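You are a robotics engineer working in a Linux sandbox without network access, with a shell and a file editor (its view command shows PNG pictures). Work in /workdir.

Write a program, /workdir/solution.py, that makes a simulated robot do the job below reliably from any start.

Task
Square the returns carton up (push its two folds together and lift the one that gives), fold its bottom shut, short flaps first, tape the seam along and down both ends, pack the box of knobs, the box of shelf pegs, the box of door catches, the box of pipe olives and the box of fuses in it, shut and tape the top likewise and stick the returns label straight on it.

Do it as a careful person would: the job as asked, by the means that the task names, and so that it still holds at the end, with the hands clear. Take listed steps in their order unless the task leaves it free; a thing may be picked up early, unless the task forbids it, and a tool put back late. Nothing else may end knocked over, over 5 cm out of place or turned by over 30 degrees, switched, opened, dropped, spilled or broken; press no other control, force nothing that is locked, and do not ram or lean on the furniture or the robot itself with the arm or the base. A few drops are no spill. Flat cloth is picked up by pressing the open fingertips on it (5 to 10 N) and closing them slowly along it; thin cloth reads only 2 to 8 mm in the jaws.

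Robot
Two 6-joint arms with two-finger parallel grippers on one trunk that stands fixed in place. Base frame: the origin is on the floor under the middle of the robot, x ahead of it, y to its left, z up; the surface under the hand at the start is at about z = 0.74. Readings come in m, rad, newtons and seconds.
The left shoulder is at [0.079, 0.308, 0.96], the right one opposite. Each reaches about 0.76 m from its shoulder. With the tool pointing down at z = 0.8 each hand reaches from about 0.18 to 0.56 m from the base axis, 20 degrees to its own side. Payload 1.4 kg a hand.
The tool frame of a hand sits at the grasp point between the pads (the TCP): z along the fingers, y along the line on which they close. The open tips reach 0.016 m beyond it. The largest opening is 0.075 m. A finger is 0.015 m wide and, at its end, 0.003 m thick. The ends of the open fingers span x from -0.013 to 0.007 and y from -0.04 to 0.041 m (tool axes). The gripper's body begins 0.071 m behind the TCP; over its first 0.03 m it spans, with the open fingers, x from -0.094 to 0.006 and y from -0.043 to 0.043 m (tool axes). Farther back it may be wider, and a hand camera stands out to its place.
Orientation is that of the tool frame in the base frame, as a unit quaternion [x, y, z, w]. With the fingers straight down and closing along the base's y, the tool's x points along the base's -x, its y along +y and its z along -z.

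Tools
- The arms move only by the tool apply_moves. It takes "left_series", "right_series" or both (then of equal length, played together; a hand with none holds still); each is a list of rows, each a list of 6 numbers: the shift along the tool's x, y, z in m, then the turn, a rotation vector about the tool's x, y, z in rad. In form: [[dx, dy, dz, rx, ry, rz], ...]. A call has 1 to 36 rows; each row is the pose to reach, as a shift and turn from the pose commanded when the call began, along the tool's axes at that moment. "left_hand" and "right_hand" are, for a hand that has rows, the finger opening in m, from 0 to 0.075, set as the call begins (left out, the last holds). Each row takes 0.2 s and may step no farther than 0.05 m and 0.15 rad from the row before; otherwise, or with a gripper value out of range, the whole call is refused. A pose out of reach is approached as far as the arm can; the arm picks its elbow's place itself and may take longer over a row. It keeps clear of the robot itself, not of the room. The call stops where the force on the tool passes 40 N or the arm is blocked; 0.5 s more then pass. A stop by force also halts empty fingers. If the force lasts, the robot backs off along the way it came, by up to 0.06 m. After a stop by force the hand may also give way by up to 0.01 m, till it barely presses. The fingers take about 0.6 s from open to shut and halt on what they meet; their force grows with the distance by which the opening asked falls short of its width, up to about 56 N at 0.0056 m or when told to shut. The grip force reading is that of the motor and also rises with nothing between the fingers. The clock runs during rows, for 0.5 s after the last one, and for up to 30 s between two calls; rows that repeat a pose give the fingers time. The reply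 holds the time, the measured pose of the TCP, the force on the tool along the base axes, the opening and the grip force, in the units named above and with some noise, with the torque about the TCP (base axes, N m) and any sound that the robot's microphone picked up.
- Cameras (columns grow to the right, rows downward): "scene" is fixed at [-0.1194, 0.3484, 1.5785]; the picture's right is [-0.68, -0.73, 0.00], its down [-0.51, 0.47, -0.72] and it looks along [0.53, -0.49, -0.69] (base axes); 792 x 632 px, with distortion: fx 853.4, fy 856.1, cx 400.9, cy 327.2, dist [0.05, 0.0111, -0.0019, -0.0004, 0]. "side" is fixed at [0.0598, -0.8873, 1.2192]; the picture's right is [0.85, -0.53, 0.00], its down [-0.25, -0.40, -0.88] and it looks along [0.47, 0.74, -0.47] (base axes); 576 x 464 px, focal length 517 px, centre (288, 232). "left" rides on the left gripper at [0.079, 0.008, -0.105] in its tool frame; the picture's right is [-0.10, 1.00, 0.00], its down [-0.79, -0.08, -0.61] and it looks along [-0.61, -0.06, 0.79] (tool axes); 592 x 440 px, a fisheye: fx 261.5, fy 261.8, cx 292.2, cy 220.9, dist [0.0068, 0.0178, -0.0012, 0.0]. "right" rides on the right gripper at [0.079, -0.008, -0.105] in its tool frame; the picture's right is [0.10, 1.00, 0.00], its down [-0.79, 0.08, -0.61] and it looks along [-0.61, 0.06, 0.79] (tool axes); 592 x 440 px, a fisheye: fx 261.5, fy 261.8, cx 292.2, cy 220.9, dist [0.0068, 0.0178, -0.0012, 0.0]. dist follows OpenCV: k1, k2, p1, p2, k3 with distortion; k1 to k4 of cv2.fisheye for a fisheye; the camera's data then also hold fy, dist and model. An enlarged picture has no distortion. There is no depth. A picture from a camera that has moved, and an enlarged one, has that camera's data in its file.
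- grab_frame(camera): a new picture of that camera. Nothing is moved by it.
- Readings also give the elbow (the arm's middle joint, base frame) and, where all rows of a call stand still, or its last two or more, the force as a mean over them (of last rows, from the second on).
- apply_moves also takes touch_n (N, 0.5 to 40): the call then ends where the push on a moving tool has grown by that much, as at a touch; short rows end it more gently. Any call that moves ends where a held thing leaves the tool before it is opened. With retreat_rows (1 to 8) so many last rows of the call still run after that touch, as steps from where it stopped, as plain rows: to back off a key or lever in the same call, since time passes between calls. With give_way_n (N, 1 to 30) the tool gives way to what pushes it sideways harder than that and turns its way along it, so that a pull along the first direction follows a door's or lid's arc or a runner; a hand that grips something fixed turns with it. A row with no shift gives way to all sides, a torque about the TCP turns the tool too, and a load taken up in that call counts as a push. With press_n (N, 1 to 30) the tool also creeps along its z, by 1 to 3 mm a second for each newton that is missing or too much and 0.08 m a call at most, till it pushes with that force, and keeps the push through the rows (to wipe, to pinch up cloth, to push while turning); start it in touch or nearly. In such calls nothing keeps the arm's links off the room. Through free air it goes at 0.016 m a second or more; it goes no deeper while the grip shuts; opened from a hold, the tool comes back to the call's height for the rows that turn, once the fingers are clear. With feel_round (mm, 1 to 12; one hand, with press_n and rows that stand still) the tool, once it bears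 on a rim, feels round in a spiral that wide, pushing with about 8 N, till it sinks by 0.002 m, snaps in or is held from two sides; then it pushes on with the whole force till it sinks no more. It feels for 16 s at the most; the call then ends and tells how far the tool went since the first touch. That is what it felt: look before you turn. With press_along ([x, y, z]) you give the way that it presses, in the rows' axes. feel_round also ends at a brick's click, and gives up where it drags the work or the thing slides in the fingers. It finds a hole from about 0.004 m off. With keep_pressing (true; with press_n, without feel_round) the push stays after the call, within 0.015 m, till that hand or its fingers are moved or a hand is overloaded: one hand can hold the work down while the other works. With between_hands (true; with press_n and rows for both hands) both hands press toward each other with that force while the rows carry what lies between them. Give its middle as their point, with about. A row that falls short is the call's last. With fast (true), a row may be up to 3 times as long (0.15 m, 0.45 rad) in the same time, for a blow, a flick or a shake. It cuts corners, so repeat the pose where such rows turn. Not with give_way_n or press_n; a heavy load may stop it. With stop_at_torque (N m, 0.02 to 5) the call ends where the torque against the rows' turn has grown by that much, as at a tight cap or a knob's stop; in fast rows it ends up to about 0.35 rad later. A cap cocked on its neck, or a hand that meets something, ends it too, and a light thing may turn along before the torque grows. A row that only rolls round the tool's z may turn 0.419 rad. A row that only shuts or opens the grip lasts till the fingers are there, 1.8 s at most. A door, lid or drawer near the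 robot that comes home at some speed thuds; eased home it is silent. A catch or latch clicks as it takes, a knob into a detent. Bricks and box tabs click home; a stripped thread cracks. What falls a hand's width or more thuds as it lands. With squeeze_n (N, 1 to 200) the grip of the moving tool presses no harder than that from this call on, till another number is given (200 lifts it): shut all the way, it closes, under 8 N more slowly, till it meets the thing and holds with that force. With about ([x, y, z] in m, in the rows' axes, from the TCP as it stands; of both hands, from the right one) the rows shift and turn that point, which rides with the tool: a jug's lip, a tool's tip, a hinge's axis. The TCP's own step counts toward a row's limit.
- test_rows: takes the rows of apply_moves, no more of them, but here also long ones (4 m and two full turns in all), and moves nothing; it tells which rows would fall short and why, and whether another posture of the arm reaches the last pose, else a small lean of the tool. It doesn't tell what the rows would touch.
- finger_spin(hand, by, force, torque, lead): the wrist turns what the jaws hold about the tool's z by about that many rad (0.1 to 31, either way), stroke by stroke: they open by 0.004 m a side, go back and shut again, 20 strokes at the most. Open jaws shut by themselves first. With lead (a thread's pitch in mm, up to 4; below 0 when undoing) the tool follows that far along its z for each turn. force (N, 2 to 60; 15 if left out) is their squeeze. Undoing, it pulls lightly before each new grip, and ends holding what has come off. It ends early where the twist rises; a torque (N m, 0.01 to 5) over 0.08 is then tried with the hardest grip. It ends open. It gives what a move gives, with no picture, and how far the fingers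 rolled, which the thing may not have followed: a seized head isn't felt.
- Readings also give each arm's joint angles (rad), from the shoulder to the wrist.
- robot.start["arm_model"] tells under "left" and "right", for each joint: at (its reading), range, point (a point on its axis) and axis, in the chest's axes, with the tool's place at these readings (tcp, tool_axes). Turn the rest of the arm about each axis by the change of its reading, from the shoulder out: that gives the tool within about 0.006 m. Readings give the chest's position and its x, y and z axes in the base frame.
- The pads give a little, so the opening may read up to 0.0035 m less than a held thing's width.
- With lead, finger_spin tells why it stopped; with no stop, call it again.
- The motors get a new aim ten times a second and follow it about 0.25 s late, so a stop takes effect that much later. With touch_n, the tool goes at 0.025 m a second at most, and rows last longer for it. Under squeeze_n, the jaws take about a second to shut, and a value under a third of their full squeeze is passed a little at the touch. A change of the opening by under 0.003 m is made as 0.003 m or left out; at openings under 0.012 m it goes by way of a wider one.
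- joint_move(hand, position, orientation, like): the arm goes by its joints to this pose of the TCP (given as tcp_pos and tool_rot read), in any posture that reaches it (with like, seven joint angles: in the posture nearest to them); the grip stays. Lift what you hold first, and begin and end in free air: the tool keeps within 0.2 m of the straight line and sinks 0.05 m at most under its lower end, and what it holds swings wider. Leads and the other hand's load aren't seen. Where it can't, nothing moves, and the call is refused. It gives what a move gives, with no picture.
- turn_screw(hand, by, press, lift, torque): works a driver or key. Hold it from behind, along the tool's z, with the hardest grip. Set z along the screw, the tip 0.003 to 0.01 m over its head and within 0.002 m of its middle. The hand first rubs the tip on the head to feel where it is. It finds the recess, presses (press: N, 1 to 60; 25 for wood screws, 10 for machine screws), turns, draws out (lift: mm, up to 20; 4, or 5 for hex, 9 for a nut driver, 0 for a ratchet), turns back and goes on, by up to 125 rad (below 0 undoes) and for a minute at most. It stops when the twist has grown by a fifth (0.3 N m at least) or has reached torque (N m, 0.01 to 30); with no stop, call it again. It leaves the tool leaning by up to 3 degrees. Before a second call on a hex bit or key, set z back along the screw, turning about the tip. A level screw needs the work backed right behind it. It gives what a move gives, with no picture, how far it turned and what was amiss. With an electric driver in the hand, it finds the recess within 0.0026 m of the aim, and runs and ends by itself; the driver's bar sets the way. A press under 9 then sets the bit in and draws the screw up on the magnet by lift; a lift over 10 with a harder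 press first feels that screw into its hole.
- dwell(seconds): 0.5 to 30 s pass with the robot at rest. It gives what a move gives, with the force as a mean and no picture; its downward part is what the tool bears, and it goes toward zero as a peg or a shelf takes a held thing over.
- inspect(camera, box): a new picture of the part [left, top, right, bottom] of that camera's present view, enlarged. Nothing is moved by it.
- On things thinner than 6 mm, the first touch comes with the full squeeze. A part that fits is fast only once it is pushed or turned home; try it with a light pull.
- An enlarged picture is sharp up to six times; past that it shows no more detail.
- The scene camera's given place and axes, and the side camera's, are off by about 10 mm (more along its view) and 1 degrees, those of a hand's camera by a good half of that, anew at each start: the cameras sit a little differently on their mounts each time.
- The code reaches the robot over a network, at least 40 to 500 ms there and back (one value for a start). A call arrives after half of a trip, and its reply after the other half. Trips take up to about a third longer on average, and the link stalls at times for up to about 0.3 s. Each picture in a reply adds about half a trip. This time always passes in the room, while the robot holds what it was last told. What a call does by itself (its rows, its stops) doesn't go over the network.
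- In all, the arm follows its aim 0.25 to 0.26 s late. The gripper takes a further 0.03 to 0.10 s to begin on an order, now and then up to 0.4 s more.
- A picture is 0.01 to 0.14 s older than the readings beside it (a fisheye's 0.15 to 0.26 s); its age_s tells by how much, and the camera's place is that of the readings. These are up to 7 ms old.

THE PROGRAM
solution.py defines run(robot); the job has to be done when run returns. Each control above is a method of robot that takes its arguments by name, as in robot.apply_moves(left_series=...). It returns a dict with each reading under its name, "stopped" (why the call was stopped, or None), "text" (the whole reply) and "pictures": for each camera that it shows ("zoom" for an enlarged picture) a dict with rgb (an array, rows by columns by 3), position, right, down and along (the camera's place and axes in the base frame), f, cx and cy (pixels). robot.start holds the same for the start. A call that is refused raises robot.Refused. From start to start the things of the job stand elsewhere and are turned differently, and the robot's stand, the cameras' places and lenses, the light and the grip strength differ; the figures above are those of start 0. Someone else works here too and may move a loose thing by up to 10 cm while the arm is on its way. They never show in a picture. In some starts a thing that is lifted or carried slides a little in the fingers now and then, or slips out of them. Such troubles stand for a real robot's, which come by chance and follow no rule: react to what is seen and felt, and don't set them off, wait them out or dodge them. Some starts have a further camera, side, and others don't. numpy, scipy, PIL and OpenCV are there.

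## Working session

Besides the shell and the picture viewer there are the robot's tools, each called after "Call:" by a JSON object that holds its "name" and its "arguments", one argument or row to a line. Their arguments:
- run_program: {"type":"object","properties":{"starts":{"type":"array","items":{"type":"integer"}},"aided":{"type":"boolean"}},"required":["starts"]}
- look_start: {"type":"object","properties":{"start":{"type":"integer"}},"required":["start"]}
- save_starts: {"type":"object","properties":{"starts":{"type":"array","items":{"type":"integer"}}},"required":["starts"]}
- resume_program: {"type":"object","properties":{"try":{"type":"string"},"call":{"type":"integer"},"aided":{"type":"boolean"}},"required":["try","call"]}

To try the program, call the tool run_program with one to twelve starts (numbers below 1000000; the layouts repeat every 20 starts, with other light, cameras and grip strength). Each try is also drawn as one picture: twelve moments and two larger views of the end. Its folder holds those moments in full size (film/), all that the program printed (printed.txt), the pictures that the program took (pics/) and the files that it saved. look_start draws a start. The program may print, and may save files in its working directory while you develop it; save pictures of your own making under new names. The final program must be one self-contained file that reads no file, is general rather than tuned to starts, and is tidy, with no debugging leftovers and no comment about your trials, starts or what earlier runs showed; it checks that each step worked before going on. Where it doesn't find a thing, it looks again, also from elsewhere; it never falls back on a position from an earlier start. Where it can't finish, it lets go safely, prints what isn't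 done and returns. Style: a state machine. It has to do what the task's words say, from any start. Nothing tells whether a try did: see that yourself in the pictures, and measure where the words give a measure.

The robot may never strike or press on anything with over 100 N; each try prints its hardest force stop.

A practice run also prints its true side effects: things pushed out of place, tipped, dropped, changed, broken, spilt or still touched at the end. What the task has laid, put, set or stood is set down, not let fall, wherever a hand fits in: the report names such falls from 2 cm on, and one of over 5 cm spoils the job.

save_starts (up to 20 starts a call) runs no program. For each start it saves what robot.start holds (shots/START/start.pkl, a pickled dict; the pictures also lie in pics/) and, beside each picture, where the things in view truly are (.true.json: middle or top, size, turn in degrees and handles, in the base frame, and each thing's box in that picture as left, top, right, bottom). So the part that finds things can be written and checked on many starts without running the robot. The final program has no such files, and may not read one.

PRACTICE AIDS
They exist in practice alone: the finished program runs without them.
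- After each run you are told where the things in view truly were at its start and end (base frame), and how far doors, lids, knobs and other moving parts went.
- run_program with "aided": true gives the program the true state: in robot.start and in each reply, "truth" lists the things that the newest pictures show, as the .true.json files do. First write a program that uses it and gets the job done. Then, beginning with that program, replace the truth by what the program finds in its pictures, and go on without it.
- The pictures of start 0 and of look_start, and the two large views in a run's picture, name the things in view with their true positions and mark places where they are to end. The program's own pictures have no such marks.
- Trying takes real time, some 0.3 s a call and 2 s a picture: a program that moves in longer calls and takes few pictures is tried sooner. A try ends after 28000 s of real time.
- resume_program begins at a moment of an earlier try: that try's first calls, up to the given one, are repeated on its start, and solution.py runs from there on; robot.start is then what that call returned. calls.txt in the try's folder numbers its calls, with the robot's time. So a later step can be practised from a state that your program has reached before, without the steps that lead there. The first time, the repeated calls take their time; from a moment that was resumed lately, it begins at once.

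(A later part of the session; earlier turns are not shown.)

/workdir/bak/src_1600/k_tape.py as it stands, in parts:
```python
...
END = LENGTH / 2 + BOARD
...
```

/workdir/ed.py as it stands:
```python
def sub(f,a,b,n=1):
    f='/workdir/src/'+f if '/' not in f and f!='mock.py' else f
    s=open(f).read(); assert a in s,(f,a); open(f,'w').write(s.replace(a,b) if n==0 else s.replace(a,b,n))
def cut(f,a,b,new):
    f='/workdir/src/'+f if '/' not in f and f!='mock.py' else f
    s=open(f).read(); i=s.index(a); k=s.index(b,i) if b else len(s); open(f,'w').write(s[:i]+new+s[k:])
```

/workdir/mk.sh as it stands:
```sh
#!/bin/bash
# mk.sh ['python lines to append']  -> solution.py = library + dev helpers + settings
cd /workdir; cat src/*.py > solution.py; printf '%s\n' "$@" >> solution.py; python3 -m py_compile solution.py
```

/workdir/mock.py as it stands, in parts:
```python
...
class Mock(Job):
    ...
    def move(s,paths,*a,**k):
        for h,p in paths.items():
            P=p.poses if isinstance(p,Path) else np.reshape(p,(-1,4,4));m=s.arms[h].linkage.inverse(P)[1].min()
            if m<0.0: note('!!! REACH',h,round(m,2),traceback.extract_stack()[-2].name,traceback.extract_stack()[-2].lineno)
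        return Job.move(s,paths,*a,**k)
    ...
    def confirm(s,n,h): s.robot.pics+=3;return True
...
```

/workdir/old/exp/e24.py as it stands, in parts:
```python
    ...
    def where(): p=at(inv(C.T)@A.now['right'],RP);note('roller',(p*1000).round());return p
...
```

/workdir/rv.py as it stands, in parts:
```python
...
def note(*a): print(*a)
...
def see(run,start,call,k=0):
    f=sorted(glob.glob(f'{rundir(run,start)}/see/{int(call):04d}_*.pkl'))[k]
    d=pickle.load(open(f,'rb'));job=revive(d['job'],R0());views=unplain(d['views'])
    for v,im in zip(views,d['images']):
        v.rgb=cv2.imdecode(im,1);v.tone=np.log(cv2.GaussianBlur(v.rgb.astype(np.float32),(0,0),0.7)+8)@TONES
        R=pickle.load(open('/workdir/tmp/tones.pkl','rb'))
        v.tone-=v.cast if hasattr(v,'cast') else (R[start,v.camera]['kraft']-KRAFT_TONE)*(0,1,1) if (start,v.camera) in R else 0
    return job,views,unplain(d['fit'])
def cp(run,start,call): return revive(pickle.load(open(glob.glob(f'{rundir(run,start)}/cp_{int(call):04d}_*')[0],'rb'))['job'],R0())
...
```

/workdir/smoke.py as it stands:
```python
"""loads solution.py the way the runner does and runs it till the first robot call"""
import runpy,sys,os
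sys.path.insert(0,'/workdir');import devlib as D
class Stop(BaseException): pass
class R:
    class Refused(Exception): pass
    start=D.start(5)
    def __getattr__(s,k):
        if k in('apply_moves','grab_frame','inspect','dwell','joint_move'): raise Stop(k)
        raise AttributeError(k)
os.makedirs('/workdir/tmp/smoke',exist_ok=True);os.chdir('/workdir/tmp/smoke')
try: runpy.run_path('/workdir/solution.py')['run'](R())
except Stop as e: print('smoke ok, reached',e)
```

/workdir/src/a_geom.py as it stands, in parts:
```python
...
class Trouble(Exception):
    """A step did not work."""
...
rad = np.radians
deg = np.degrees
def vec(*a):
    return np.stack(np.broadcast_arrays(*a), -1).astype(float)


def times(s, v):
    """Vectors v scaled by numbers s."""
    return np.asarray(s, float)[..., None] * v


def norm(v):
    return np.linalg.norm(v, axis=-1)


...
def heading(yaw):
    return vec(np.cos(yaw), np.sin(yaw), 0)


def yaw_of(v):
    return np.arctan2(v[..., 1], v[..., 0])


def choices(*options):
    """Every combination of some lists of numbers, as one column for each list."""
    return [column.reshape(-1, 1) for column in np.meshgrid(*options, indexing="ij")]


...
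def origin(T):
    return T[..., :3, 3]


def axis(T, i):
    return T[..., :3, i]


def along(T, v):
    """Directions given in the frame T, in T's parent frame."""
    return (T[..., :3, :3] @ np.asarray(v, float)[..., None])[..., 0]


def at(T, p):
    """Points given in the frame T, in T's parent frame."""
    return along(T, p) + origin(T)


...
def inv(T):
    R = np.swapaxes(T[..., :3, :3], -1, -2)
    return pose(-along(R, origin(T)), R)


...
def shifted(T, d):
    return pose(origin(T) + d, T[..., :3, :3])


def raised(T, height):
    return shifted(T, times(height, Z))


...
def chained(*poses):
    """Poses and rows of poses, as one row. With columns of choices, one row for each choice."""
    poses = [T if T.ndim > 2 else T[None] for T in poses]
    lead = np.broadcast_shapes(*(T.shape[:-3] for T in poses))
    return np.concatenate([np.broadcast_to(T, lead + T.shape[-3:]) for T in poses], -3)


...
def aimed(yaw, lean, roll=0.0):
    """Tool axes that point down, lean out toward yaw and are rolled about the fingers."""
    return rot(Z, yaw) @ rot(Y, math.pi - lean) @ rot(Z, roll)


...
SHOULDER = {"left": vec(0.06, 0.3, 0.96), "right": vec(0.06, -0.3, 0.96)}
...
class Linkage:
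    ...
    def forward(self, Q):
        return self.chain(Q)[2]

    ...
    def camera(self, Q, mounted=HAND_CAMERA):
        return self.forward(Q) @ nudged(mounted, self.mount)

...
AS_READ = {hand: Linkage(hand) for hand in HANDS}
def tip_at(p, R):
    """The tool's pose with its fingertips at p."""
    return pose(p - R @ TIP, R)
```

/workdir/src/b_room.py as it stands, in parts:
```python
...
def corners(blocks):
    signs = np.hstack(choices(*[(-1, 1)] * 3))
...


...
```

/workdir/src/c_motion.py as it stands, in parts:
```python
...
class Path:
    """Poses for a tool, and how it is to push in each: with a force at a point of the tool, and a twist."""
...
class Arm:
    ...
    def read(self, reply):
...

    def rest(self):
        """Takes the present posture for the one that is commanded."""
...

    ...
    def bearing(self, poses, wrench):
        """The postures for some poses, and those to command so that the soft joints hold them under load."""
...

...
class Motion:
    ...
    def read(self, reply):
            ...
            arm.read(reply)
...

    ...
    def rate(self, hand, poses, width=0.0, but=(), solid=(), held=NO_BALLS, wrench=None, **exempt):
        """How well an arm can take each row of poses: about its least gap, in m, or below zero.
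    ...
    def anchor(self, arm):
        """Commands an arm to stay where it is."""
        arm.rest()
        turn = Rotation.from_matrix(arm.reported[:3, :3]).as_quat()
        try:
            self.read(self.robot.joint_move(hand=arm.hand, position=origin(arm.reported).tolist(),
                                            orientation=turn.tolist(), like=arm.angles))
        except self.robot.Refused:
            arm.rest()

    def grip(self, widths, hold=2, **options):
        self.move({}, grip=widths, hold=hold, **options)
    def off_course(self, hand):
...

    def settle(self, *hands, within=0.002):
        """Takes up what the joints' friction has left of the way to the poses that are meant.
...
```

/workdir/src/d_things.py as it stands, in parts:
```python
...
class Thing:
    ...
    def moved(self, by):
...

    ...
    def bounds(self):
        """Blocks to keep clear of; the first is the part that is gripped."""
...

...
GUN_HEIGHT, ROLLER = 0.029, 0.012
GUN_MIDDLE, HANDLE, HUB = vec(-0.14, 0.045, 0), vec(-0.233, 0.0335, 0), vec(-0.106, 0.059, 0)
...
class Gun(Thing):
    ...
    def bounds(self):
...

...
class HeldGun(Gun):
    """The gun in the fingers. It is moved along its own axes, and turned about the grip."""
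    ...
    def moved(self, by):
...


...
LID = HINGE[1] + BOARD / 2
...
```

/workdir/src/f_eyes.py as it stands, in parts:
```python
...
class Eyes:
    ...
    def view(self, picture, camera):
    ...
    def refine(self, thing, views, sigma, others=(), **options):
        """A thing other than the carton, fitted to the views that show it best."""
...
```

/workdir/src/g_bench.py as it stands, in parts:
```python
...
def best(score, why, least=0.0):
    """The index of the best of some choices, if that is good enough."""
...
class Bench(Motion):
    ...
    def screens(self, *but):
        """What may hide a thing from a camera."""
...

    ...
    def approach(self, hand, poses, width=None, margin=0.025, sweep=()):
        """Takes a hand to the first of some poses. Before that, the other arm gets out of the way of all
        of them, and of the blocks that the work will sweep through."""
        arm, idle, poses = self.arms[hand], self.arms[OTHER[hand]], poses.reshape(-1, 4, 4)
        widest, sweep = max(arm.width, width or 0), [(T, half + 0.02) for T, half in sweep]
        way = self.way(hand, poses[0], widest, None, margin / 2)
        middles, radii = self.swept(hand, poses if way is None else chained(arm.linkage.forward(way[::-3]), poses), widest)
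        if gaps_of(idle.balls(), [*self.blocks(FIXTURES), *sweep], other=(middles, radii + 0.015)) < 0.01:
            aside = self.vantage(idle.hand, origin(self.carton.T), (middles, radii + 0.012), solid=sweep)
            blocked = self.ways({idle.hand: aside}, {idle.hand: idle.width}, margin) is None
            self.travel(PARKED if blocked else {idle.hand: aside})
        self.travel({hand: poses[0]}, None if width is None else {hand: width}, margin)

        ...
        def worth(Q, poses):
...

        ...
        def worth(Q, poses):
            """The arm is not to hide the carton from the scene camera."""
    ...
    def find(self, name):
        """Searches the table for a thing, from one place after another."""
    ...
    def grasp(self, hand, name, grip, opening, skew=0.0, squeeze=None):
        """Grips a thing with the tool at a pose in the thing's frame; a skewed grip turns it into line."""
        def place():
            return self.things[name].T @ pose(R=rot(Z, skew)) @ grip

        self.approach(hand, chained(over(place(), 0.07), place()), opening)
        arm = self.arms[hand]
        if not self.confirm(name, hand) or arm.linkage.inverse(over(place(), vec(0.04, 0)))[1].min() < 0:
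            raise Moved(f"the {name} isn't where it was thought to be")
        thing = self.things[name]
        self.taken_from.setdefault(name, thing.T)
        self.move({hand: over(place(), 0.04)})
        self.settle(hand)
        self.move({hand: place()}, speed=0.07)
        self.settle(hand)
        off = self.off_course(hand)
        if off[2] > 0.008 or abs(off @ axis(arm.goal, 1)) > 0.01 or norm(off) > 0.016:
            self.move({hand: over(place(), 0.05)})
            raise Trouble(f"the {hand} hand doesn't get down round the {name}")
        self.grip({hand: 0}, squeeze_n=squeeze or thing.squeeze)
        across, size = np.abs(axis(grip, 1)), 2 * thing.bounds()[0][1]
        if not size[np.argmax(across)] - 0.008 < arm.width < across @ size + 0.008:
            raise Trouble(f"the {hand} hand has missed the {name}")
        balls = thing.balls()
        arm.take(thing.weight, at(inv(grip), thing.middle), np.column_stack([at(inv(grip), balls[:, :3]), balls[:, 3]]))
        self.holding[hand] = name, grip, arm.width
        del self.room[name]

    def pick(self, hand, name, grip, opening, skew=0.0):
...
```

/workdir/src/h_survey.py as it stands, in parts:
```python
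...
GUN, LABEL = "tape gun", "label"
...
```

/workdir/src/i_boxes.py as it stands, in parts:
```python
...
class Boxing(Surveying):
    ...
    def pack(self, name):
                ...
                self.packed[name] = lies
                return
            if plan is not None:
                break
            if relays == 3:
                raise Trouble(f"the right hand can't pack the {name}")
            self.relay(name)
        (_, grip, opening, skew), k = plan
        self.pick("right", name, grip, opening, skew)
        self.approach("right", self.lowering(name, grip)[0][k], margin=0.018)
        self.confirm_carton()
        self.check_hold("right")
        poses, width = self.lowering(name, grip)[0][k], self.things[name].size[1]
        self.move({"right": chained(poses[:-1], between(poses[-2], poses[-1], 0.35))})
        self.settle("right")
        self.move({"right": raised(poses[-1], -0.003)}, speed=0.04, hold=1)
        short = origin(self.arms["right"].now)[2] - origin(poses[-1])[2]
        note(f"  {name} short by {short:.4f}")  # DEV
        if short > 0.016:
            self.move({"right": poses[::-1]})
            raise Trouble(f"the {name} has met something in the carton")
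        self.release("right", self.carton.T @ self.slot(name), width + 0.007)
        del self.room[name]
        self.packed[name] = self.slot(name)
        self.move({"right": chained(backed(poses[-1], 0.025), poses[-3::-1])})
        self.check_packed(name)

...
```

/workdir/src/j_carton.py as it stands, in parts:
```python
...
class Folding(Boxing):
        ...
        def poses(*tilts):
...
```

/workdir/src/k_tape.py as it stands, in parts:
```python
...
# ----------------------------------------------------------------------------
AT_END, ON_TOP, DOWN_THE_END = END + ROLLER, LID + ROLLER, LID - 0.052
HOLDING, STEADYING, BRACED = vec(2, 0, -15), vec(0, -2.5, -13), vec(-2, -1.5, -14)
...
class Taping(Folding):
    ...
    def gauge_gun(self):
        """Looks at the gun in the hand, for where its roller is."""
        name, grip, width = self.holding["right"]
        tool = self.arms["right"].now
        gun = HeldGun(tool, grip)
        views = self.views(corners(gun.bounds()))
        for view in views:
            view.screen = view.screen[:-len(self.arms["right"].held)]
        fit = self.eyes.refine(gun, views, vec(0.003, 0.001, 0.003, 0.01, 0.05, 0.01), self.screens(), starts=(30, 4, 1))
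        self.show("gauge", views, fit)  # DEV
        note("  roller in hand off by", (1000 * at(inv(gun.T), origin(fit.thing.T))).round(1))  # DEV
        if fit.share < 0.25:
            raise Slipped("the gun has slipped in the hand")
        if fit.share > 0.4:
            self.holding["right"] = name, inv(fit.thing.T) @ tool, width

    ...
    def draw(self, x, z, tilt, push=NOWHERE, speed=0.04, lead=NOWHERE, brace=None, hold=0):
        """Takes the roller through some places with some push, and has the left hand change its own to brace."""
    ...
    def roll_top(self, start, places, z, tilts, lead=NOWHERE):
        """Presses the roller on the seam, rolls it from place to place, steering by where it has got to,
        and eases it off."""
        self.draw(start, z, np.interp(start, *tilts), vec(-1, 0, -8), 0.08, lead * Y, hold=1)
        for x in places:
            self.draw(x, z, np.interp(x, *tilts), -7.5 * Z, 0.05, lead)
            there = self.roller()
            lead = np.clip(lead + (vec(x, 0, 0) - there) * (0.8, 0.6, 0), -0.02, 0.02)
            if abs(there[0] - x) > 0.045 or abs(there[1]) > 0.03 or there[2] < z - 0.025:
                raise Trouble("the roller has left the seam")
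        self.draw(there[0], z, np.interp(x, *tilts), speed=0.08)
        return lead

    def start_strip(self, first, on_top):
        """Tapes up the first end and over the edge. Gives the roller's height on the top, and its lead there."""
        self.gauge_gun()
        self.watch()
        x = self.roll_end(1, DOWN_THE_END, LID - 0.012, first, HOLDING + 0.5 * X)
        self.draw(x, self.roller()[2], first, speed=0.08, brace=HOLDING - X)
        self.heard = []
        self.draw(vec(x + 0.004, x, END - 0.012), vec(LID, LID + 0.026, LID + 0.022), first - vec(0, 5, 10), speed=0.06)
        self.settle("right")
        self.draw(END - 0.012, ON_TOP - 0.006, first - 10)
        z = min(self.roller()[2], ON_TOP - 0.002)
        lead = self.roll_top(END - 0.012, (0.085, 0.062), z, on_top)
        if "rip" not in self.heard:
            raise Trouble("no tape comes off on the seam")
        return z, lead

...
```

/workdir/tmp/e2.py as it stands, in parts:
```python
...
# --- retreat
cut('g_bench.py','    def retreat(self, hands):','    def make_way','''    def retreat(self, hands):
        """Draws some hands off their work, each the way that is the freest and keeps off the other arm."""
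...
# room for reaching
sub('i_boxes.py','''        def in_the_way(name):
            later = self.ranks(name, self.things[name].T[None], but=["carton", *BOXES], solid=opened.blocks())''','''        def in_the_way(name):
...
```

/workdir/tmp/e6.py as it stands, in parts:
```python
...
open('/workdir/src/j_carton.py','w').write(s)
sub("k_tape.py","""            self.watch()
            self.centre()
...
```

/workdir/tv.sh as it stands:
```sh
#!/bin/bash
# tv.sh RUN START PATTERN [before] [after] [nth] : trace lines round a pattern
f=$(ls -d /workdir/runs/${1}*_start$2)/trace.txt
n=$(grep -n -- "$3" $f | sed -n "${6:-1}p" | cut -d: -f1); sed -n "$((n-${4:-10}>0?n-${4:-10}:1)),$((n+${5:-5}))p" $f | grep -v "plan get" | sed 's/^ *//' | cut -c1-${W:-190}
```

View /workdir/tmp/a.png

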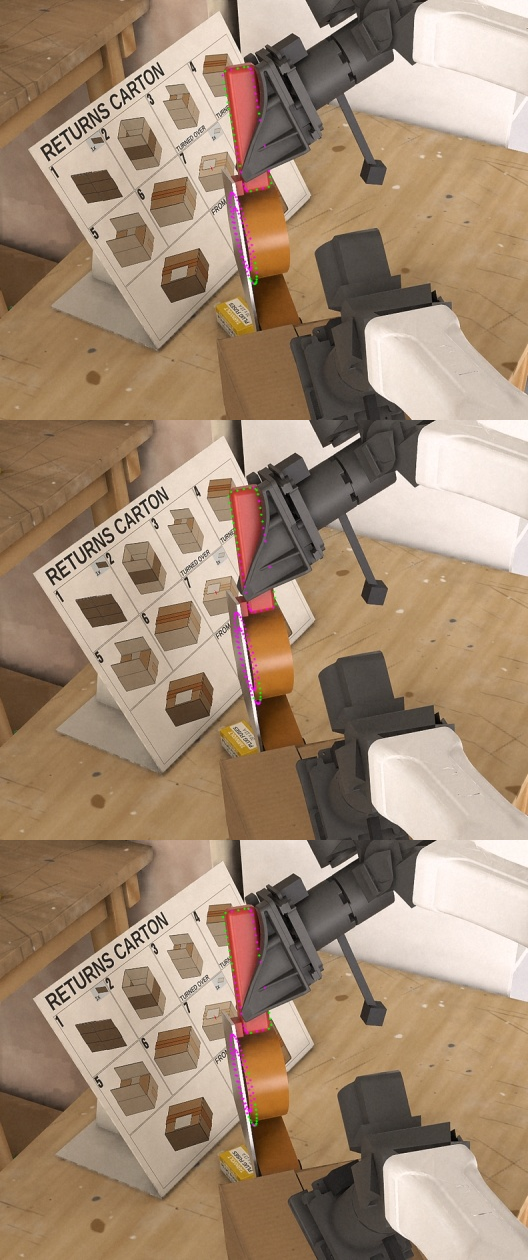

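```bash
cd /workdir; grep -n "def refine" -A32 src/f_eyes.py; grep -n "^class Outline" -A95 src/e_sight.py; grep -n "^class Fit" -A75 src/e_sight.py
```

```text
158:    def refine(self, thing, views, sigma, others=(), **options):
159-        """A thing other than the carton, fitted to the views that show it best."""
160-        P = corners(thing.blocks())
161-        rays = np.array([origin(view.T) for view in views]) - P.mean(0)
162-        worth = np.array([view.sample(P, others)[1].mean() ** 3 * math.sqrt(view.f[0]) for view in views])
163-        worth *= (0.3 + np.abs(unit(rays)[:, 2])) / norm(rays)
164-        views = [views[i] for i in np.argsort(-worth)[:3] if worth[i] >= 0.4 * worth.max()]
165-        play = [HAND_PLAY * (0.4 if view.camera in HANDS else 1) for view in views]
166-        return Fit(views, thing, np.diag(np.concatenate([*play, sigma]) ** 2), others, **options)
167-
168-    def candidates(self, thing, views, x_range, y_range, others):
169-        """Fits of a thing where its colour shows within some bounds, at its height and turned any way."""
170-        step, z = 0.005, origin(thing.T)[2]
171-        P = ground(x_range, y_range, z, step)
172-        shown = mosaic(views, P, thing.colour, others, 3)
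173-        blobs = ndimage.gaussian_filter(shown, 0.018 / step) - ndimage.gaussian_filter(shown, 0.06 / step)
174-        peaks = np.flatnonzero((blobs == ndimage.maximum_filter(blobs, 13)) & (blobs > max(0.01, 0.3 * blobs.max())))
175-        centred = thing.placed(pose(-thing.heart))
176-        body = np.concatenate([at(T, np.hstack(choices(*[np.linspace(-0.9, 0.9, 6)] * 2, [0])) * half)
177-                               for T, half in centred.blocks()[:2]])
178-        line = np.arange(-8, 9) * step
179-        dx, dy, yaw = choices(line, line, np.arange(0, thing.period, rad(10)))
180-        cells = np.moveaxis(at(lying(dx, dy, 0, yaw), body)[..., :2] / step + 50, -1, 0)
181-        fits = []
182-        for x, y, _ in P.reshape(-1, 3)[peaks[np.argsort(-blobs.flat[peaks])[:3]]]:
183-            patch = np.array([ground((x - 0.25, x + 0.25), (y - 0.25, y + 0.25), z + k * thing.size[2], step) for k in (-0.4, 0.4)])
184-            cover = ndimage.map_coordinates(mosaic(views, patch, thing.surface, others, 3).mean(0), cells, order=1).mean(1)
185-            for _ in range(4):
186-                k = int(np.argmax(cover))
187-                guess = thing.placed(lying(x + dx[k, 0], y + dy[k, 0], z, yaw[k, 0]) @ centred.T)
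188-                fits.append(self.refine(guess, views, doubt(0.006, 0.12), others, starts=(16, 4)))
189-                cover[((np.hypot(dx - dx[k], dy - dy[k]) < 0.016) & (np.abs(wrap(yaw - yaw[k], thing.period)) < 0.4))[:, 0]] = 0
190-            if max(fit.merit for fit in fits) > 0.7:
118:class Outline:
119-    """Points on the edges of a thing that a camera sees, with the normals that point off the thing."""
120-
121-    def __init__(self, view, thing, others=(), spacing=9):
122-        blocks, seamless, found = thing.blocks(), thing.seamless(), []
123-        for i, (T, half) in enumerate(blocks):
124-            eye = (origin(view.T) - origin(T)) @ T[:3, :3]
125-            step = min(max(0.004, spacing * norm(eye) / min(view.f[0], 1000)), half.max() / 3)
126-            found.append(rim(half, eye, step) if i in thing.round else contour(half, eye, step, seamless[i]))
127-        part = np.concatenate([np.full(len(edges[0]), i) for i, edges in enumerate(found)])
128-        local, ahead, inward = (np.concatenate(v) for v in zip(*found))
129-        T = np.array([T for T, _ in blocks])[part]
130-        P = at(T, local)
131-        uv = view.project(P)
132-        normal = unit(view.project(P + 1e-3 * along(T, ahead)) - uv)[:, ::-1] * (1, -1)
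133-        normal = times(-np.sign(dot(view.project(P + 1e-3 * along(T, inward)) - uv, normal) + 1e-12), normal)
134-        solid = [b for i, b in enumerate(blocks) if i not in thing.round]
135-        keep = view.inside(uv) & ~view.hidden(P, [*solid, *others])
136-        self.view, self.thing = view, thing
137-        self.part, self.local, self.P, self.uv, self.normal = (v[keep] for v in (part, local, P, uv, normal))
138-        self.scale = view.f[0] / norm(self.P - origin(view.T))
139-        self.blur = np.hypot(0.6, 0.0008 * self.scale)
140-
141-    def slopes(self, changes):
142-        """How many pixels each point moves off the thing as the camera is nudged, and as the thing's parts change."""
143-        g = columns(*(dot(self.view.project(self.P + 1e-5 * e) - self.uv, self.normal) / 1e-5 for e in (X, Y, Z)))
144-        camera = -np.hstack([g, np.cross(self.P - origin(self.view.T), g)])
145-        return camera, dot(at(changes[:, self.part], self.local), g).T
146-
147-    def steps(self, reach):
148-        """For each point, the likeliest steps in the picture across its edge: how far off they lie and their weights."""
149-        pitch = np.maximum(0.7, 0.0005 * self.scale)
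150-        n = int(np.clip(np.max(reach / pitch, initial=0), 6, 90)) + 6
151-        across = np.arange(-n, n + 1) * pitch[:, None]
152-        line = self.uv[:, None] + across[..., None] * self.normal[:, None]
153-        tangent = self.normal[:, ::-1] * (1, -1) * pitch[:, None]
154-        tones = np.mean([self.view.read(line + k * tangent[:, None]) for k in (-5, -2.5, 0, 2.5, 5)], 0)
155-        slope = norm(ndimage.gaussian_filter1d(tones, 1.1, axis=1, order=1) * (1, 1.5, 1.5))
156-        low, mid, high = slope[:, 5:-7], slope[:, 6:-6], slope[:, 7:-5]
157-        place = across[:, 6:-6] + pitch[:, None] * np.clip((high - low) / (2 * (2 * mid - low - high) + 1e-9), -0.5, 0.5)
158-        beside = ndimage.uniform_filter1d(tones, 3, axis=1)
159-        weight = (mid > low) & (mid >= high) & self.view.inside(line[:, 6:-6])
160-        weight = weight * mid ** 2 / (mid ** 2 + 0.014 ** 2)
161-        weight = weight * self.thing.likeness(beside[:, 2:-10], beside[:, 10:-2], self.part[:, None])
162-        best = np.argsort(-weight, axis=1)[:, :6]
163-        return np.take_along_axis(place, best, 1), np.take_along_axis(weight, best, 1)
164-
165-    def tones(self):
166-        """For each point, the tones on the way from it to the thing's middle, and the one just outside it."""
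167-        inward = self.view.project(origin(self.thing.T)) - self.uv
168-        inner = self.view.read(self.uv[:, None] + inward[:, None] * vec(0.12, 0.25, 0.45, 0.7)[:, None])
169-        return inner, self.view.read(self.uv + times(2 + 0.003 * self.scale, self.normal))
170-
171-    def met(self, slack=1.0):
172-        """How well each point lies on a step in the picture."""
173-        place, weight = self.steps(3 * slack * self.blur)
174-        return (weight * np.exp(-0.5 * (place / (1.3 * slack * self.blur[:, None])) ** 2)).max(1)
175-
176-
177-def evidence(met):
178-    """How much some points of an outline speak for it (above zero) or against it."""
179-    return float(np.log((met + 0.1) / 0.35).sum())
180-
181-
182-def consensus(J, place, weight, blur, mean, cov, starts):
183-    """The change that brings most points of an outline onto steps in the pictures, from several first guesses.
184-    Also gives what the pictures tell of that change, as an information matrix."""
185-    values, vectors = np.linalg.eigh(cov)
186-    root = (vectors * np.sqrt(np.maximum(values, 0)))[:, values > 1e-12]
187-    A, base = J @ root, J @ mean
188-    n = root.shape[1]
189-    z = np.random.default_rng(0).normal(size=(starts, n)) * np.linspace(0.3, 1.5, starts)[:, None]
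190-    z[0] = np.linalg.lstsq(root, -mean, rcond=None)[0]
191-    spread = norm(A) * (0.5 if starts > 1 else 0)
192-    pairs = (A[:, :, None] * A[:, None, :]).reshape(len(A), n * n)
193-    for width in (1, 0.7, 0.5, 0.35, 0.25, 0.17, 0.1, 0.05, 0, 0, 0, 0):
194-        sigma = np.hypot(1.3 * blur, width * spread)
195-        off = (place - (z @ A.T + base)[..., None]) / sigma[:, None]
196-        met = weight * np.exp(-0.5 * np.minimum(off * off, 50))
197-        share = met / (met.sum(2, keepdims=True) + 0.08)
198-        trust = 0.25 * share.sum(2) / sigma ** 2
199-        aim = dot(share, place) / (share.sum(2) + 1e-9) - base
200-        z = np.linalg.solve((trust @ pairs).reshape(-1, n, n) + np.eye(n), ((trust * aim) @ A)[..., None])[..., 0]
201-        if width == 0.17 and starts > 24:
202-            z = z[np.argsort(0.5 * dot(z, z) - 0.25 * np.log(1 + met.max(2) / 0.08).sum(1))[:starts // 2]]
203-    k = int(np.argmax(0.25 * np.log(1 + met.max(2) / 0.08).sum(1) - 0.5 * dot(z, z)))
204-    return mean + root @ z[k], (J.T * trust[k]) @ J
205-
206-
207-class Fit:
208-    """A thing fitted to its outlines in some views. The covariance is that of six nudges for each view's camera
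209-    and then of the thing's own changes."""
210-
211-    def __init__(self, views, thing, cov, others=(), starts=(40, 8, 1), first=None):
212-        cameras, n = [view.T for view in views], 6 * len(views)
213-        self.change = np.zeros(len(cov)) if first is None else np.concatenate([np.zeros(n), first])
207:class Fit:
208-    """A thing fitted to its outlines in some views. The covariance is that of six nudges for each view's camera
209-    and then of the thing's own changes."""
210-
211-    def __init__(self, views, thing, cov, others=(), starts=(40, 8, 1), first=None):
212-        cameras, n = [view.T for view in views], 6 * len(views)
213-        self.change = np.zeros(len(cov)) if first is None else np.concatenate([np.zeros(n), first])
214-        for count, share in zip(starts + (0,), (1, 0.4, 0.1, 0)[-len(starts) - 1:]):
215-            self.thing = thing.moved(self.change[n:])
216-            for i, view in enumerate(views):
217-                view.T = nudged(cameras[i], self.change[6 * i:])
218-            outlines = [Outline(view, self.thing, others) for view in views]
219-            if not count:
220-                break
221-            parts = np.array([[T for T, _ in thing.moved(self.change[n:] + 1e-5 * e).blocks()]
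222-                              for e in np.eye(len(cov) - n + 1, len(cov) - n)])
223-            rows = []
224-            for i, outline in enumerate(outlines):
225-                J = np.zeros((len(outline.uv), len(cov)))
226-                J[:, 6 * i:6 * i + 6], J[:, n:] = outline.slopes((parts[:-1] - parts[-1]) / 1e-5)
227-                rows.append((J, *outline.steps(3 * share * np.sqrt(dot(J @ cov, J))), outline.blur))
228-            step, self.information = consensus(*map(np.concatenate, zip(*rows)), -self.change, cov, count)
229-            self.change = self.change + step
230-        self.met = [outline.met() for outline in outlines]
231-        self.part = np.concatenate([outline.part for outline in outlines])
232-        self.count = len(self.part)
233-        self.share = float((np.concatenate(self.met) > 0.3).sum() / max(self.count, 1))
234-        self.outlines = outlines
235-        self.merit = thing.merit(self) if self.count >= 12 else 0.0
236-        self.evidence = evidence(np.concatenate(self.met))
237-        self.cameras = [view.T for view in views]
238-        for view, T in zip(views, cameras):
239-            view.T = T
240-
241-
242-def search(views, thing, reach, turns, count=5):
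243-    """The likeliest few places for a thing within some reach of where it is, turned about the vertical."""
244-    line = np.arange(-reach, reach + 1e-6, 0.01)
245-    shifts = np.hstack([*choices(line, line), np.zeros((len(line) ** 2, 1))])
246-    score = np.zeros((len(turns), len(shifts)))
247-    for view in views:
248-        ridges = view.ridges(int(np.clip(0.008 * view.f[0] / norm(origin(view.T) - origin(thing.T)), 3, 12)))
249-        screen, view.screen = view.screen, NO_BALLS
250-        for k, turn in enumerate(turns):
251-            outline = Outline(view, thing.placed(nudged(thing.T, vec(0, 0, 0, 0, 0, turn))), spacing=24)
252-            uv = view.project(outline.P + shifts[:, None])
253-            way = np.round(yaw_of(outline.normal) * 8 / math.pi).astype(int) % 8
254-            u, v = np.moveaxis(np.clip(uv, 0, view.size - 1).astype(int), -1, 0)
255-            score[k] += (ridges[way, v, u] * view.inside(uv)).sum(1)
256-        view.screen = screen
257-    cube = score.reshape(len(turns), len(line), len(line))
258-    peaks = np.flatnonzero(cube == ndimage.maximum_filter(cube, 3))
259-    best = zip(*np.unravel_index(peaks[np.argsort(-score.flat[peaks])[:count]], score.shape))
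260-    return [thing.placed(nudged(thing.T, np.append(shifts[i], (0, 0, turns[k])))) for k, i in best]
```

```bash
cd /workdir; cat > tmp/v3.py <<'E'
from rv import *
for d in sorted(glob.glob('runs/073_start*')):
    s=int(d.split('start')[1]); run=d.split('/')[1][:3]
    for f in sorted(glob.glob(d+'/see/*_gauge.pkl')):
        job,views,thing=see(run,s,int(os.path.basename(f)[:4]))
        name,grip,width=job.holding['right']
        gun=HeldGun(job.arms['right'].now,grip)
        out=[]
        for turn in (0,0.25,-0.25):
            g=gun.moved(vec(0,0,0,0,turn,0))
            fit=job.eyes.refine(g,views,vec(0.003,0.001,0.003,0.01,0.05,0.01),job.screens(),starts=(30,4,1))
            met=np.concatenate(fit.met)>0.3
            out.append(f"{fit.share:.2f} parts "+' '.join(f"{met[fit.part==k].sum()}/{(fit.part==k).sum()}" for k in range(3))+' '+str((1000*at(inv(gun.T),origin(fit.thing.T))).round())+' '+'+'.join(o.view.camera[:2] for o in fit.outlines))
        print(s,os.path.basename(f)[:4],' | '.join(out))
E
timeout 550 ./py tmp/v3.py
```

```text
266 0329 0.93 parts 22/32 49/49 70/71 [2. 2. 1.] ri+sc | 0.83 parts 17/33 31/31 43/45 [ 0.  2. -8.] ri | 0.90 parts 23/36 49/49 70/72 [3. 2. 6.] sc+ri
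266 0714 0.91 parts 20/29 31/31 44/44 [2. 2. 4.] ri | 0.81 parts 17/36 31/32 44/46 [-0.  2. -7.] ri | 0.89 parts 26/42 42/42 63/64 [2. 2. 9.] sc+ri
268 0283 0.52 parts 35/60 29/67 52/95 [0. 4. 6.] sc+ri+le | 0.56 parts 18/51 31/51 50/74 [-2.  3. -7.] sc+ri | 0.62 parts 32/58 30/50 51/74 [ 0.  4. 12.] sc+ri
269 0321 0.60 parts 34/52 30/51 43/76 [2. 2. 1.] sc+ri | 0.55 parts 28/54 31/52 40/75 [-1.  1. -9.] sc+ri | 0.51 parts 32/64 30/62 46/87 [ 2.  2. 10.] sc+ri+le
269 0715 0.61 parts 35/59 30/50 48/75 [2. 2. 6.] sc+ri | 0.53 parts 24/61 31/51 45/75 [-1.  2. -9.] sc+ri | 0.61 parts 35/62 30/50 49/75 [2. 2. 9.] sc+ri
273 0285 0.62 parts 38/85 47/50 43/71 [-0.  4. -6.] sc+ri | 0.54 parts 13/71 41/50 51/74 [ -4.   4. -19.] sc+ri | 0.55 parts 27/90 46/49 43/71 [ 1.  4. -1.] sc+ri
273 0721 0.72 parts 44/71 36/40 43/61 [ 2.  3. -2.] sc+ri | 0.55 parts 22/68 29/41 43/62 [ -2.   2. -17.] sc+ri | 0.64 parts 38/82 35/39 44/61 [3. 3. 5.] sc+ri
273 0797 0.68 parts 32/68 35/41 50/63 [ -0.   2. -13.] sc+ri | 0.43 parts 18/59 29/63 45/92 [ -4.   2. -27.] sc+ri | 0.68 parts 45/82 38/40 43/63 [ 2.  2. -1.] sc+ri
273 0866 0.68 parts 35/70 37/48 55/68 [ -3.   2. -16.] sc+ri | 0.39 parts 15/74 32/64 44/94 [ -6.   2. -25.] sc+ri | 0.34 parts 24/41 0/11 0/19 [-6. -1. 46.] sc
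273 0942 0.69 parts 33/70 35/41 52/64 [ -1.   2. -13.] sc+ri | 0.39 parts 17/77 29/63 45/93 [ -3.   2. -21.] sc+ri | 0.30 parts 21/41 0/11 0/19 [-7. -1. 48.] sc
273 1010 0.64 parts 36/83 45/49 49/70 [ 0.  3. -6.] sc+ri | 0.61 parts 18/71 40/50 59/71 [ -4.   2. -21.] sc+ri | 0.59 parts 28/85 47/49 46/70 [ 1.  3. -2.] sc+ri
273 1083 0.70 parts 35/70 36/42 53/64 [ -2.   2. -15.] sc+ri | 0.38 parts 9/58 31/64 41/92 [ -5.   2. -25.] sc+ri | 0.33 parts 23/41 0/11 0/18 [-7. -1. 48.] sc
274 0358 0.93 parts 17/29 63/63 82/82 [-0.  1.  5.] ri+sc | 0.94 parts 18/28 63/63 82/82 [-1.  1.  3.] ri+sc | 0.91 parts 18/28 63/63 74/80 [0. 1. 8.] sc+ri
274 0799 0.91 parts 25/39 56/56 72/73 [ 1. -1.  2.] ri+sc | 0.60 parts 11/37 21/33 36/44 [ -5.   1. -24.] ri | 0.89 parts 26/40 54/54 69/73 [2. 0. 7.] sc+ri
275 0287 0.45 parts 22/40 6/29 19/35 [-2.  1. -4.] sc | 0.54 parts 12/62 38/58 57/77 [ -2.   2. -10.] sc+ri | 0.55 parts 19/65 45/55 44/75 [2. 2. 6.] sc+ri
275 0661 0.65 parts 30/58 32/50 53/69 [-0.  0. -1.] sc+ri | 0.58 parts 27/53 27/49 46/69 [-1.  0. -6.] sc+ri | 0.59 parts 24/64 28/50 56/70 [1. 1. 4.] sc+ri
281 0349 0.85 parts 24/29 74/74 82/109 [-1.  1.  5.] ri+sc+si | 0.92 parts 18/29 59/59 82/84 [-2.  1.  3.] ri+sc | 0.82 parts 21/33 59/71 86/99 [-1.  1.  9.] le+ri+sc
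281 0881 0.88 parts 19/32 72/72 87/99 [1. 1. 3.] ri+sc+si | 0.87 parts 20/33 73/73 87/100 [-0.  0. -2.] ri+si+sc | 0.88 parts 20/33 72/72 87/99 [1. 1. 4.] si+sc+ri
282 0311 0.62 parts 27/52 29/50 52/73 [2. 3. 9.] sc+ri | 0.67 parts 34/61 52/73 76/107 [1. 2. 1.] sc+ri+si | 0.71 parts 31/59 52/73 87/107 [ 2.  3. 11.] sc+ri+si
282 0735 0.66 parts 28/48 30/50 55/74 [1. 3. 8.] sc+ri | 0.58 parts 26/49 30/50 45/75 [-1.  2.  0.] sc+ri | 0.23 parts 5/27 0/20 13/30 [-2. -0. 31.] sc
287 0317 0.77 parts 32/53 59/76 88/102 [-1.  0. -1.] sc+si+ri | 0.77 parts 32/53 59/76 88/102 [-1.  0. -2.] sc+ri+si | 0.75 parts 33/63 59/74 87/102 [1. 1. 5.] sc+si+ri
287 0774 0.74 parts 26/50 54/74 86/99 [-0.  1. -1.] sc+si+ri | 0.72 parts 24/50 54/74 83/99 [-1.  1. -2.] sc+ri+si | 0.75 parts 34/54 54/72 80/98 [1. 2. 5.] si+sc+ri
292 0398 0.20 parts 11/29 0/21 5/31 [-1. -0.  7.] sc | 0.59 parts 36/60 29/50 43/74 [-2.  1. -4.] sc+ri | 0.59 parts 32/66 29/50 52/74 [ 0.  2. 14.] sc+ri
292 0454 0.27 parts 16/29 0/21 6/31 [-0. -0. 10.] sc | 0.60 parts 41/62 27/48 42/73 [ 1.  1. -0.] sc+ri | 0.58 parts 32/69 26/47 51/73 [ 3.  1. 21.] sc+ri
292 0509 0.27 parts 14/29 0/21 8/31 [-0. -0.  9.] sc | 0.58 parts 35/58 28/49 42/73 [-1.  0. -6.] sc+ri | 0.20 parts 5/32 0/21 12/31 [-5. -0. 48.] sc
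292 1001 0.24 parts 11/26 0/20 7/29 [-0. -0.  9.] sc | 0.62 parts 23/56 28/48 59/72 [-2.  1. -5.] sc+ri | 0.63 parts 29/62 29/48 56/72 [ 1.  1. 15.] sc+ri
296 0313 0.72 parts 23/48 49/67 77/91 [-0.  2.  3.] ri+le+si | 0.83 parts 22/46 49/49 66/70 [-2.  1. -5.] ri+si | 0.72 parts 28/50 48/66 71/89 [ 1.  2. 16.] ri+le+si
296 0745 0.73 parts 24/44 49/67 76/92 [-0.  2.  6.] si+ri+le | 0.86 parts 22/42 50/50 68/71 [-2.  1. -2.] ri+si | 0.92 parts 29/42 49/49 70/70 [ 0.  2. 12.] ri+si
299 0341 0.78 parts 34/45 62/63 60/91 [3. 2. 2.] si+ri+sc | 0.66 parts 17/40 48/49 43/74 [ 1.  1. -7.] ri+si | 0.76 parts 32/47 62/63 59/91 [3. 2. 6.] si+sc+ri
299 0792 0.85 parts 32/47 58/60 76/88 [1. 2. 3.] si+ri+sc | 0.81 parts 23/40 48/50 61/72 [ 1.  2. -1.] ri+si | 0.83 parts 32/51 58/61 76/88 [ 2.  2. 10.] si+sc+ri
```

```bash
cd /workdir; W=200 ./tv.sh 073 269 "shelf pegs short by" 16 8 | cut -c1-220; grep -h "short by" runs/073*/trace.txt runs/068*/trace.txt | grep -v "out of reach" | awk '{print $(NF-3), $NF}' | sort | awk '{a[$1]=a[$1]" "int($2*1000)} END{for(k in a) print k, a[k]}'
```

```text
[448] t=608.9 r p=[487,-60,984] e=[0,0,0] a=0 F=[-2,-2,-2] w=71
[450] t=613.0 r p=[358,146,829] e=[-2,-5,-8] a=2 q=0.34/0.35 F=[2,3,0] w=71
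see confirm shelf pegs [452] sc+ri share 0.36 m 0.60 n 42 0.36 p [0.368 0.137 0.756] yaw 1.3 TRUE [0.37, 0.151, 0.755] 1.0 0
[453] t=614.7 r p=[365,141,810] e=[1,3,3] a=1 q=0.74/0.73 F=[0,-1,0] w=71
[454] t=615.9 r p=[362,131,801] e=[-3,-6,-6] a=1 q=0.76/0.73 F=[-3,-4,0] w=71
[455] t=617.0 r p=[365,138,808] e=[1,1,0] a=1 q=0.74/0.71 F=[0,-1,0] w=71
[456] t=618.2 r p=[368,138,770] e=[-1,1,2] a=0 q=0.76/0.78 F=[-1,-2,1] w=71
[457] t=619.4 r p=[368,137,767] e=[0,1,-1] a=0 q=0.78/0.78 F=[-1,1,0] w=71
[458] t=622.7 r p=[368,137,762] e=[0,1,-6] a=1 q=0.78/0.78 F=[-2,0,2] w=45/13
[459] t=624.1 r p=[365,136,811] e=[2,-1,-6] a=1 q=0.69/0.69 F=[1,2,-3] w=45/14
[461] t=629.2 r p=[426,-121,972] e=[0,0,0] a=0 F=[4,2,0] w=45/13
[463] t=632.3 r p=[461,-146,975] e=[-1,1,-3] a=1 F=[3,0,0] w=45/13
see watch [465] sc+ri share 0.83 m 0.83 n 367 0.94/0.71 p [ 0.467 -0.148  0.791] wall [ 0.397 -0.199  0.791] yaw -54.5 up 1.00 corner 91 flaps [0, 0, 0, 0] TRUE [0.539, -0.094, 0.792] yaw -55.0 tilt 9
see unfold [465] sc+ri share 0.87 m 0.87 n 363 0.91/0.80 p [ 0.467 -0.147  0.791] wall [ 0.396 -0.198  0.791] yaw -54.5 up 1.00 corner 90 flaps [56, 1, 0, 0] TRUE [0.539, -0.094, 0.792] yaw -55.0 tilt
[466] t=636.3 r p=[464,-148,808] e=[1,-1,1] a=0 F=[2,0,-1] w=45/13
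[467] t=638.0 r p=[466,-148,788] e=[3,0,10] a=1 F=[0,0,2] w=45/13
shelf pegs short by 0.0069
[468] t=639.4 r p=[467,-147,787] e=[4,0,9] a=1 F=[-1,0,2] w=52
[469] t=642.5 r p=[461,-148,975] e=[-1,0,-2] a=0 F=[2,0,1] w=52
[471] t=644.2 r p=[405,-221,1000] e=[1,1,1] a=0 F=[3,-1,0] w=52
see packed shelf pegs [472] ri share 0.67 m 0.82 n 24 0.67 p [ 0.468 -0.155  0.761] yaw -52.5 TRUE [0.47, -0.153, 0.761] 128.0 3
=== PACK call 472 t=644.2 real 1126
packing door catches -1 ()
shuttle door catches by left lean 0 skew 0 to [0.325 0.02  0.757] -120.0
[474] t=648.5 l p=[390,236,843] e=[0,0,1] a=1 F=[-2,1,0] w=66
pegs  0 -1 -2 -3 0 0 2 4 5 5 5 5 5 6 6 6 6 6 6 7 9
knobs  0 0 0 0 -1 -1 -2 -2 -2 -2 -2 -3 -3 0 0 0 0 0 1 3 3
catches  0 -1 -1 -1 -2 -2 -3 0 0 1 1 2 3 4 5 5 6 11 13 13 13
olives  0 0 0 -1 -1 -2 -2 -2 -2 -2 -3 -3 -3 0 0 1 2 3 4 5
fuses  0 0 -1 -1 -1 -1 -1 -1 -1 -2 -2 -2 -2 -2 -2 -3 0 2 2 3
```

```bash
cd /workdir; cat > tmp/e1.py <<'E'
from ed import *
sub('f_eyes.py','def refine(self, thing, views, sigma, others=(), **options):','def refine(self, thing, views, sigma, others=(), least=0.4, **options):')
sub('f_eyes.py','if worth[i] >= 0.4 * worth.max()]','if worth[i] >= least * worth.max()]')
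sub('k_tape.py','views = self.views(corners(gun.bounds()))\n','views = self.views(corners(gun.bounds()), ["right"])\n')
sub('k_tape.py','0.01, 0.05, 0.01), self.screens(), starts=(30, 4, 1))','0.01, 0.05, 0.01), self.screens(), 0, starts=(30, 4, 1))')
sub('k_tape.py','''        self.draw(there[0], z, np.interp(x, *tilts), speed=0.08)
''','''        self.draw(there[0], z, np.interp(x, *tilts), -1.5 * Z, 0.08)
''')
sub('k_tape.py','''        and eases it off."""
        self.draw(start, z, np.interp(start, *tilts), vec(-1, 0, -8)''','''        and eases off."""
        self.draw(start, z, np.interp(start, *tilts), vec(-1.5, 0, -8)''')
sub('k_tape.py','vec(x + 0.004, x, END - 0.012)','vec(x + 0.004, x, LANDING)')
sub('k_tape.py','self.draw(END - 0.012, ON_TOP - 0.006','self.draw(LANDING, ON_TOP - 0.006')
sub('k_tape.py','self.roll_top(END - 0.012, (0.085','self.roll_top(LANDING, (0.085')
sub('k_tape.py','AT_END, ON_TOP, DOWN_THE_END = END + ROLLER, LID + ROLLER, LID - 0.052','AT_END, LANDING, ON_TOP, DOWN_THE_END = END + ROLLER, END - 0.015, LID + ROLLER, LID - 0.052')
sub('g_bench.py','other=(middles, radii + 0.015)) < 0.01:','other=(middles, radii + 0.024)) < 0.01:')
sub('g_bench.py','(middles, radii + 0.012), solid=sweep)','(middles, radii + 0.018), solid=sweep)')
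sub('g_bench.py','''        balls = thing.balls()
''','''        off, jaws = self.off_course(hand), axis(arm.goal, 1)
        grip, balls = shifted(grip, along(inv(thing.T), off - (off @ jaws) * jaws)), thing.balls()
''')
sub('i_boxes.py','''        self.pick("right", name, grip, opening, skew)
        self.approach("right", self.lowering''','''        self.pick("right", name, grip, opening, skew)
        grip = self.holding["right"][1]
        self.approach("right", self.lowering''')
sub('i_boxes.py','''            raise Trouble(f"the {name} has met something in the carton")
''','''            raise Trouble(f"the {name} has met something in the carton")
        if short > 0.003:
            self.move({"right": Path(poses[[-1] * 3], times(vec(-4, -4, -1), Z))}, speed=0.04)
''')
E
./py tmp/e1.py; grep -n "def shifted" -A6 src/a_geom.py; grep -n "def along" -A5 src/a_geom.py; sed -n 679,682p runs/073_start268/calls.txt; grep -n "anchor" src/*.py
```

```text
131:def shifted(T, d):
132-    return pose(origin(T) + d, T[..., :3, :3])
133-
134-
135-def raised(T, height):
136-    return shifted(T, times(height, Z))
137-
102:def along(T, v):
103-    """Directions given in the frame T, in T's parent frame."""
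104-    return (T[..., :3, :3] @ np.asarray(v, float)[..., None])[..., 0]
105-
106-
107-def at(T, p):
679 828.5 s grab_frame
680 828.9 s test_rows
681 830.9 s apply_moves
682 830.9 s inspect
src/c_motion.py:195:            self.anchor(self.arms[hand])
src/c_motion.py:201:    def anchor(self, arm):
```

```bash
cd /workdir; cat > tmp/e1.py <<'E'
from ed import *
cut('c_motion.py','''        """Commands an arm to stay where it is."""''','''        except self.robot.Refused:
            arm.rest()

    def grip''','''        """Commands an arm to stay where it is, with what it holds."""
        arm.rest()
        Q, loaded = arm.bearing(arm.goal, arm.wrench)
        arm.sent = arm.readings + loaded - Q
        T = AS_READ[arm.hand].forward(arm.sent)
        try:
            self.read(self.robot.joint_move(hand=arm.hand, position=origin(T).tolist(), like=arm.angles,
                                            orientation=Rotation.from_matrix(T[:3, :3]).as_quat().tolist()))
''')
E
./py tmp/e1.py; sed -n 198,216p src/c_motion.py; grep -n "reported" src/*.py
cat > exp/tow.py <<'E'
def tow(self, force, pull, beyond, width=0.0):
    gun = self.things[GUN]
    hub = at(gun.T, HUB + 0.026 * Z)
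    out = yaw_of(hub - SHOULDER["right"])
    turn, lean, roll = (v[:, 0] for v in choices(rad([-20, -10, 0, 10, 20]), rad(np.arange(15, 66, 5)), (0, math.pi)))
    start = tip_at(hub + beyond * heading(out), aimed(out + turn, lean, roll))
    poses = np.stack([raised(start, 0.035), start, shifted(start, -0.06 * heading(out))], 1)
    room = self.rate("right", poses, width, [GUN])
    k = best(np.where(room > 0.002, 1 + np.minimum(room, 0.01) - 0.01 * lean - 0.003 * np.abs(turn) - 0.002 * roll, -1), "tow")
    note("  tow", deg(turn[k]), deg(lean[k]), roll[k], room[k], origin(start[k]).round(3))
    poses = poses[k]
    self.approach("right", poses, width)
    self.confirm(GUN, "right")
    poses = shifted(poses, at(self.things[GUN].T, HUB) - at(gun.T, HUB))
    self.move({"right": raised(poses[1], 0.015)})
    self.settle("right")
    self.move({"right": raised(poses[1], -0.004)}, speed=0.04)
    self.move({"right": Path(poses[1], -force * Z)}, speed=0.06)
    self.move({"right": Path(poses[[1, 2]], -force * Z - pull * heading(out))}, speed=0.04, hold=1)
    self.move({"right": chained(self.arms["right"].now, raised(self.arms["right"].now, 0.05))}, speed=0.08)
    self.find(GUN)
def EXPERIMENT(job):
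    job.room[GUN] = job.things[GUN].bounds()
    tow(job, 3, 3, 0.021)
    tow(job, 7, 5, 0.021)
    tow(job, 7, 5, 0.0)
E
./mk.sh 'RESUME="073"' "$(grep -v '^$' exp/tow.py)"; ./py smoke.py | tail -3; cat > tmp/v4.py <<'E'
from rv import *
job=cp('073',268,679); self=job
gun = self.things[GUN]
hub = at(gun.T, HUB + 0.026 * Z); out = yaw_of(hub - SHOULDER["right"])
print(hub, norm((hub-SHOULDER['right'])[:2]))
turn, lean, roll = (v[:, 0] for v in choices(rad([-20, -10, 0, 10, 20]), rad(np.arange(15, 66, 5)), (0, math.pi)))
start = tip_at(hub + 0.021 * heading(out), aimed(out + turn, lean, roll))
poses = np.stack([raised(start, 0.035), start, shifted(start, -0.06 * heading(out))], 1)
room = self.rate("right", poses, 0, [GUN])
print([(round(deg(t)),round(deg(l)),round(r),round(m,3)) for t,l,r,m in zip(turn,lean,roll,room) if m>0.002])
E
./py tmp/v4.py
```

```text
            self.room["robot"] = [(T, half + 0.01) for T, half in self.room["robot"]]
        raise (Slipped if "left the tool" in why else Blocked if "blocked" in why else Trouble)(why.split(";")[0])

    def anchor(self, arm):
        """Commands an arm to stay where it is, with what it holds."""
        arm.rest()
        Q, loaded = arm.bearing(arm.goal, arm.wrench)
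        arm.sent = arm.readings + loaded - Q
        T = AS_READ[arm.hand].forward(arm.sent)
        try:
            self.read(self.robot.joint_move(hand=arm.hand, position=origin(T).tolist(), like=arm.angles,
                                            orientation=Rotation.from_matrix(T[:3, :3]).as_quat().tolist()))
        except self.robot.Refused:
            arm.rest()

    def grip(self, widths, hold=2, **options):
        self.move({}, grip=widths, hold=hold, **options)

    def off_course(self, hand):
src/c_motion.py:44:        self.reported = pose(reply[self.hand + "_tcp_pos"], R)
src/c_motion.py:45:        self.readings = AS_READ[self.hand].inverse(self.reported)[0]
src/f_eyes.py:80:            view.mounted = inv(self.arms[camera].reported) @ view.given
[ 0.7007763  -0.51578218  0.795     ] 0.6761332801391325
[(-20, 55, 0, np.float64(0.006)), (-20, 60, 0, np.float64(0.024)), (-20, 65, 0, np.float64(0.011)), (-10, 55, 0, np.float64(0.017)), (-10, 60, 0, np.float64(0.025)), (-10, 65, 0, np.float64(0.011)), (0, 55, 0, np.float64(0.02)), (0, 60, 0, np.float64(0.025)), (0, 65, 0, np.float64(0.011)), (10, 55, 0, np.float64(0.017)), (10, 60, 0, np.float64(0.025)), (10, 65, 0, np.float64(0.011)), (20, 55, 0, np.float64(0.006)), (20, 60, 0, np.float64(0.024)), (20, 65, 0, np.float64(0.011))]Traceback (most recent call last):
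  File "/workdir/smoke.py", line 12, in <module>
    try: runpy.run_path('/workdir/solution.py')['run'](R())
         ~~~~~~~~~~~~~~~~~~~~~~~~~~~~~~~~~~~~~~~~~~~~~^^^^^
  File "/workdir/solution.py", line 3477, in run
    try: (EXPERIMENT or Job.run)(job)
         ~~~~~~~~~~~~~~~~~~~~~~~^^^^^
  File "/workdir/solution.py", line 3504, in EXPERIMENT
    job.room[GUN] = job.things[GUN].bounds()
                    ~~~~~~~~~~^^^^^
KeyError: 'tape gun'
```

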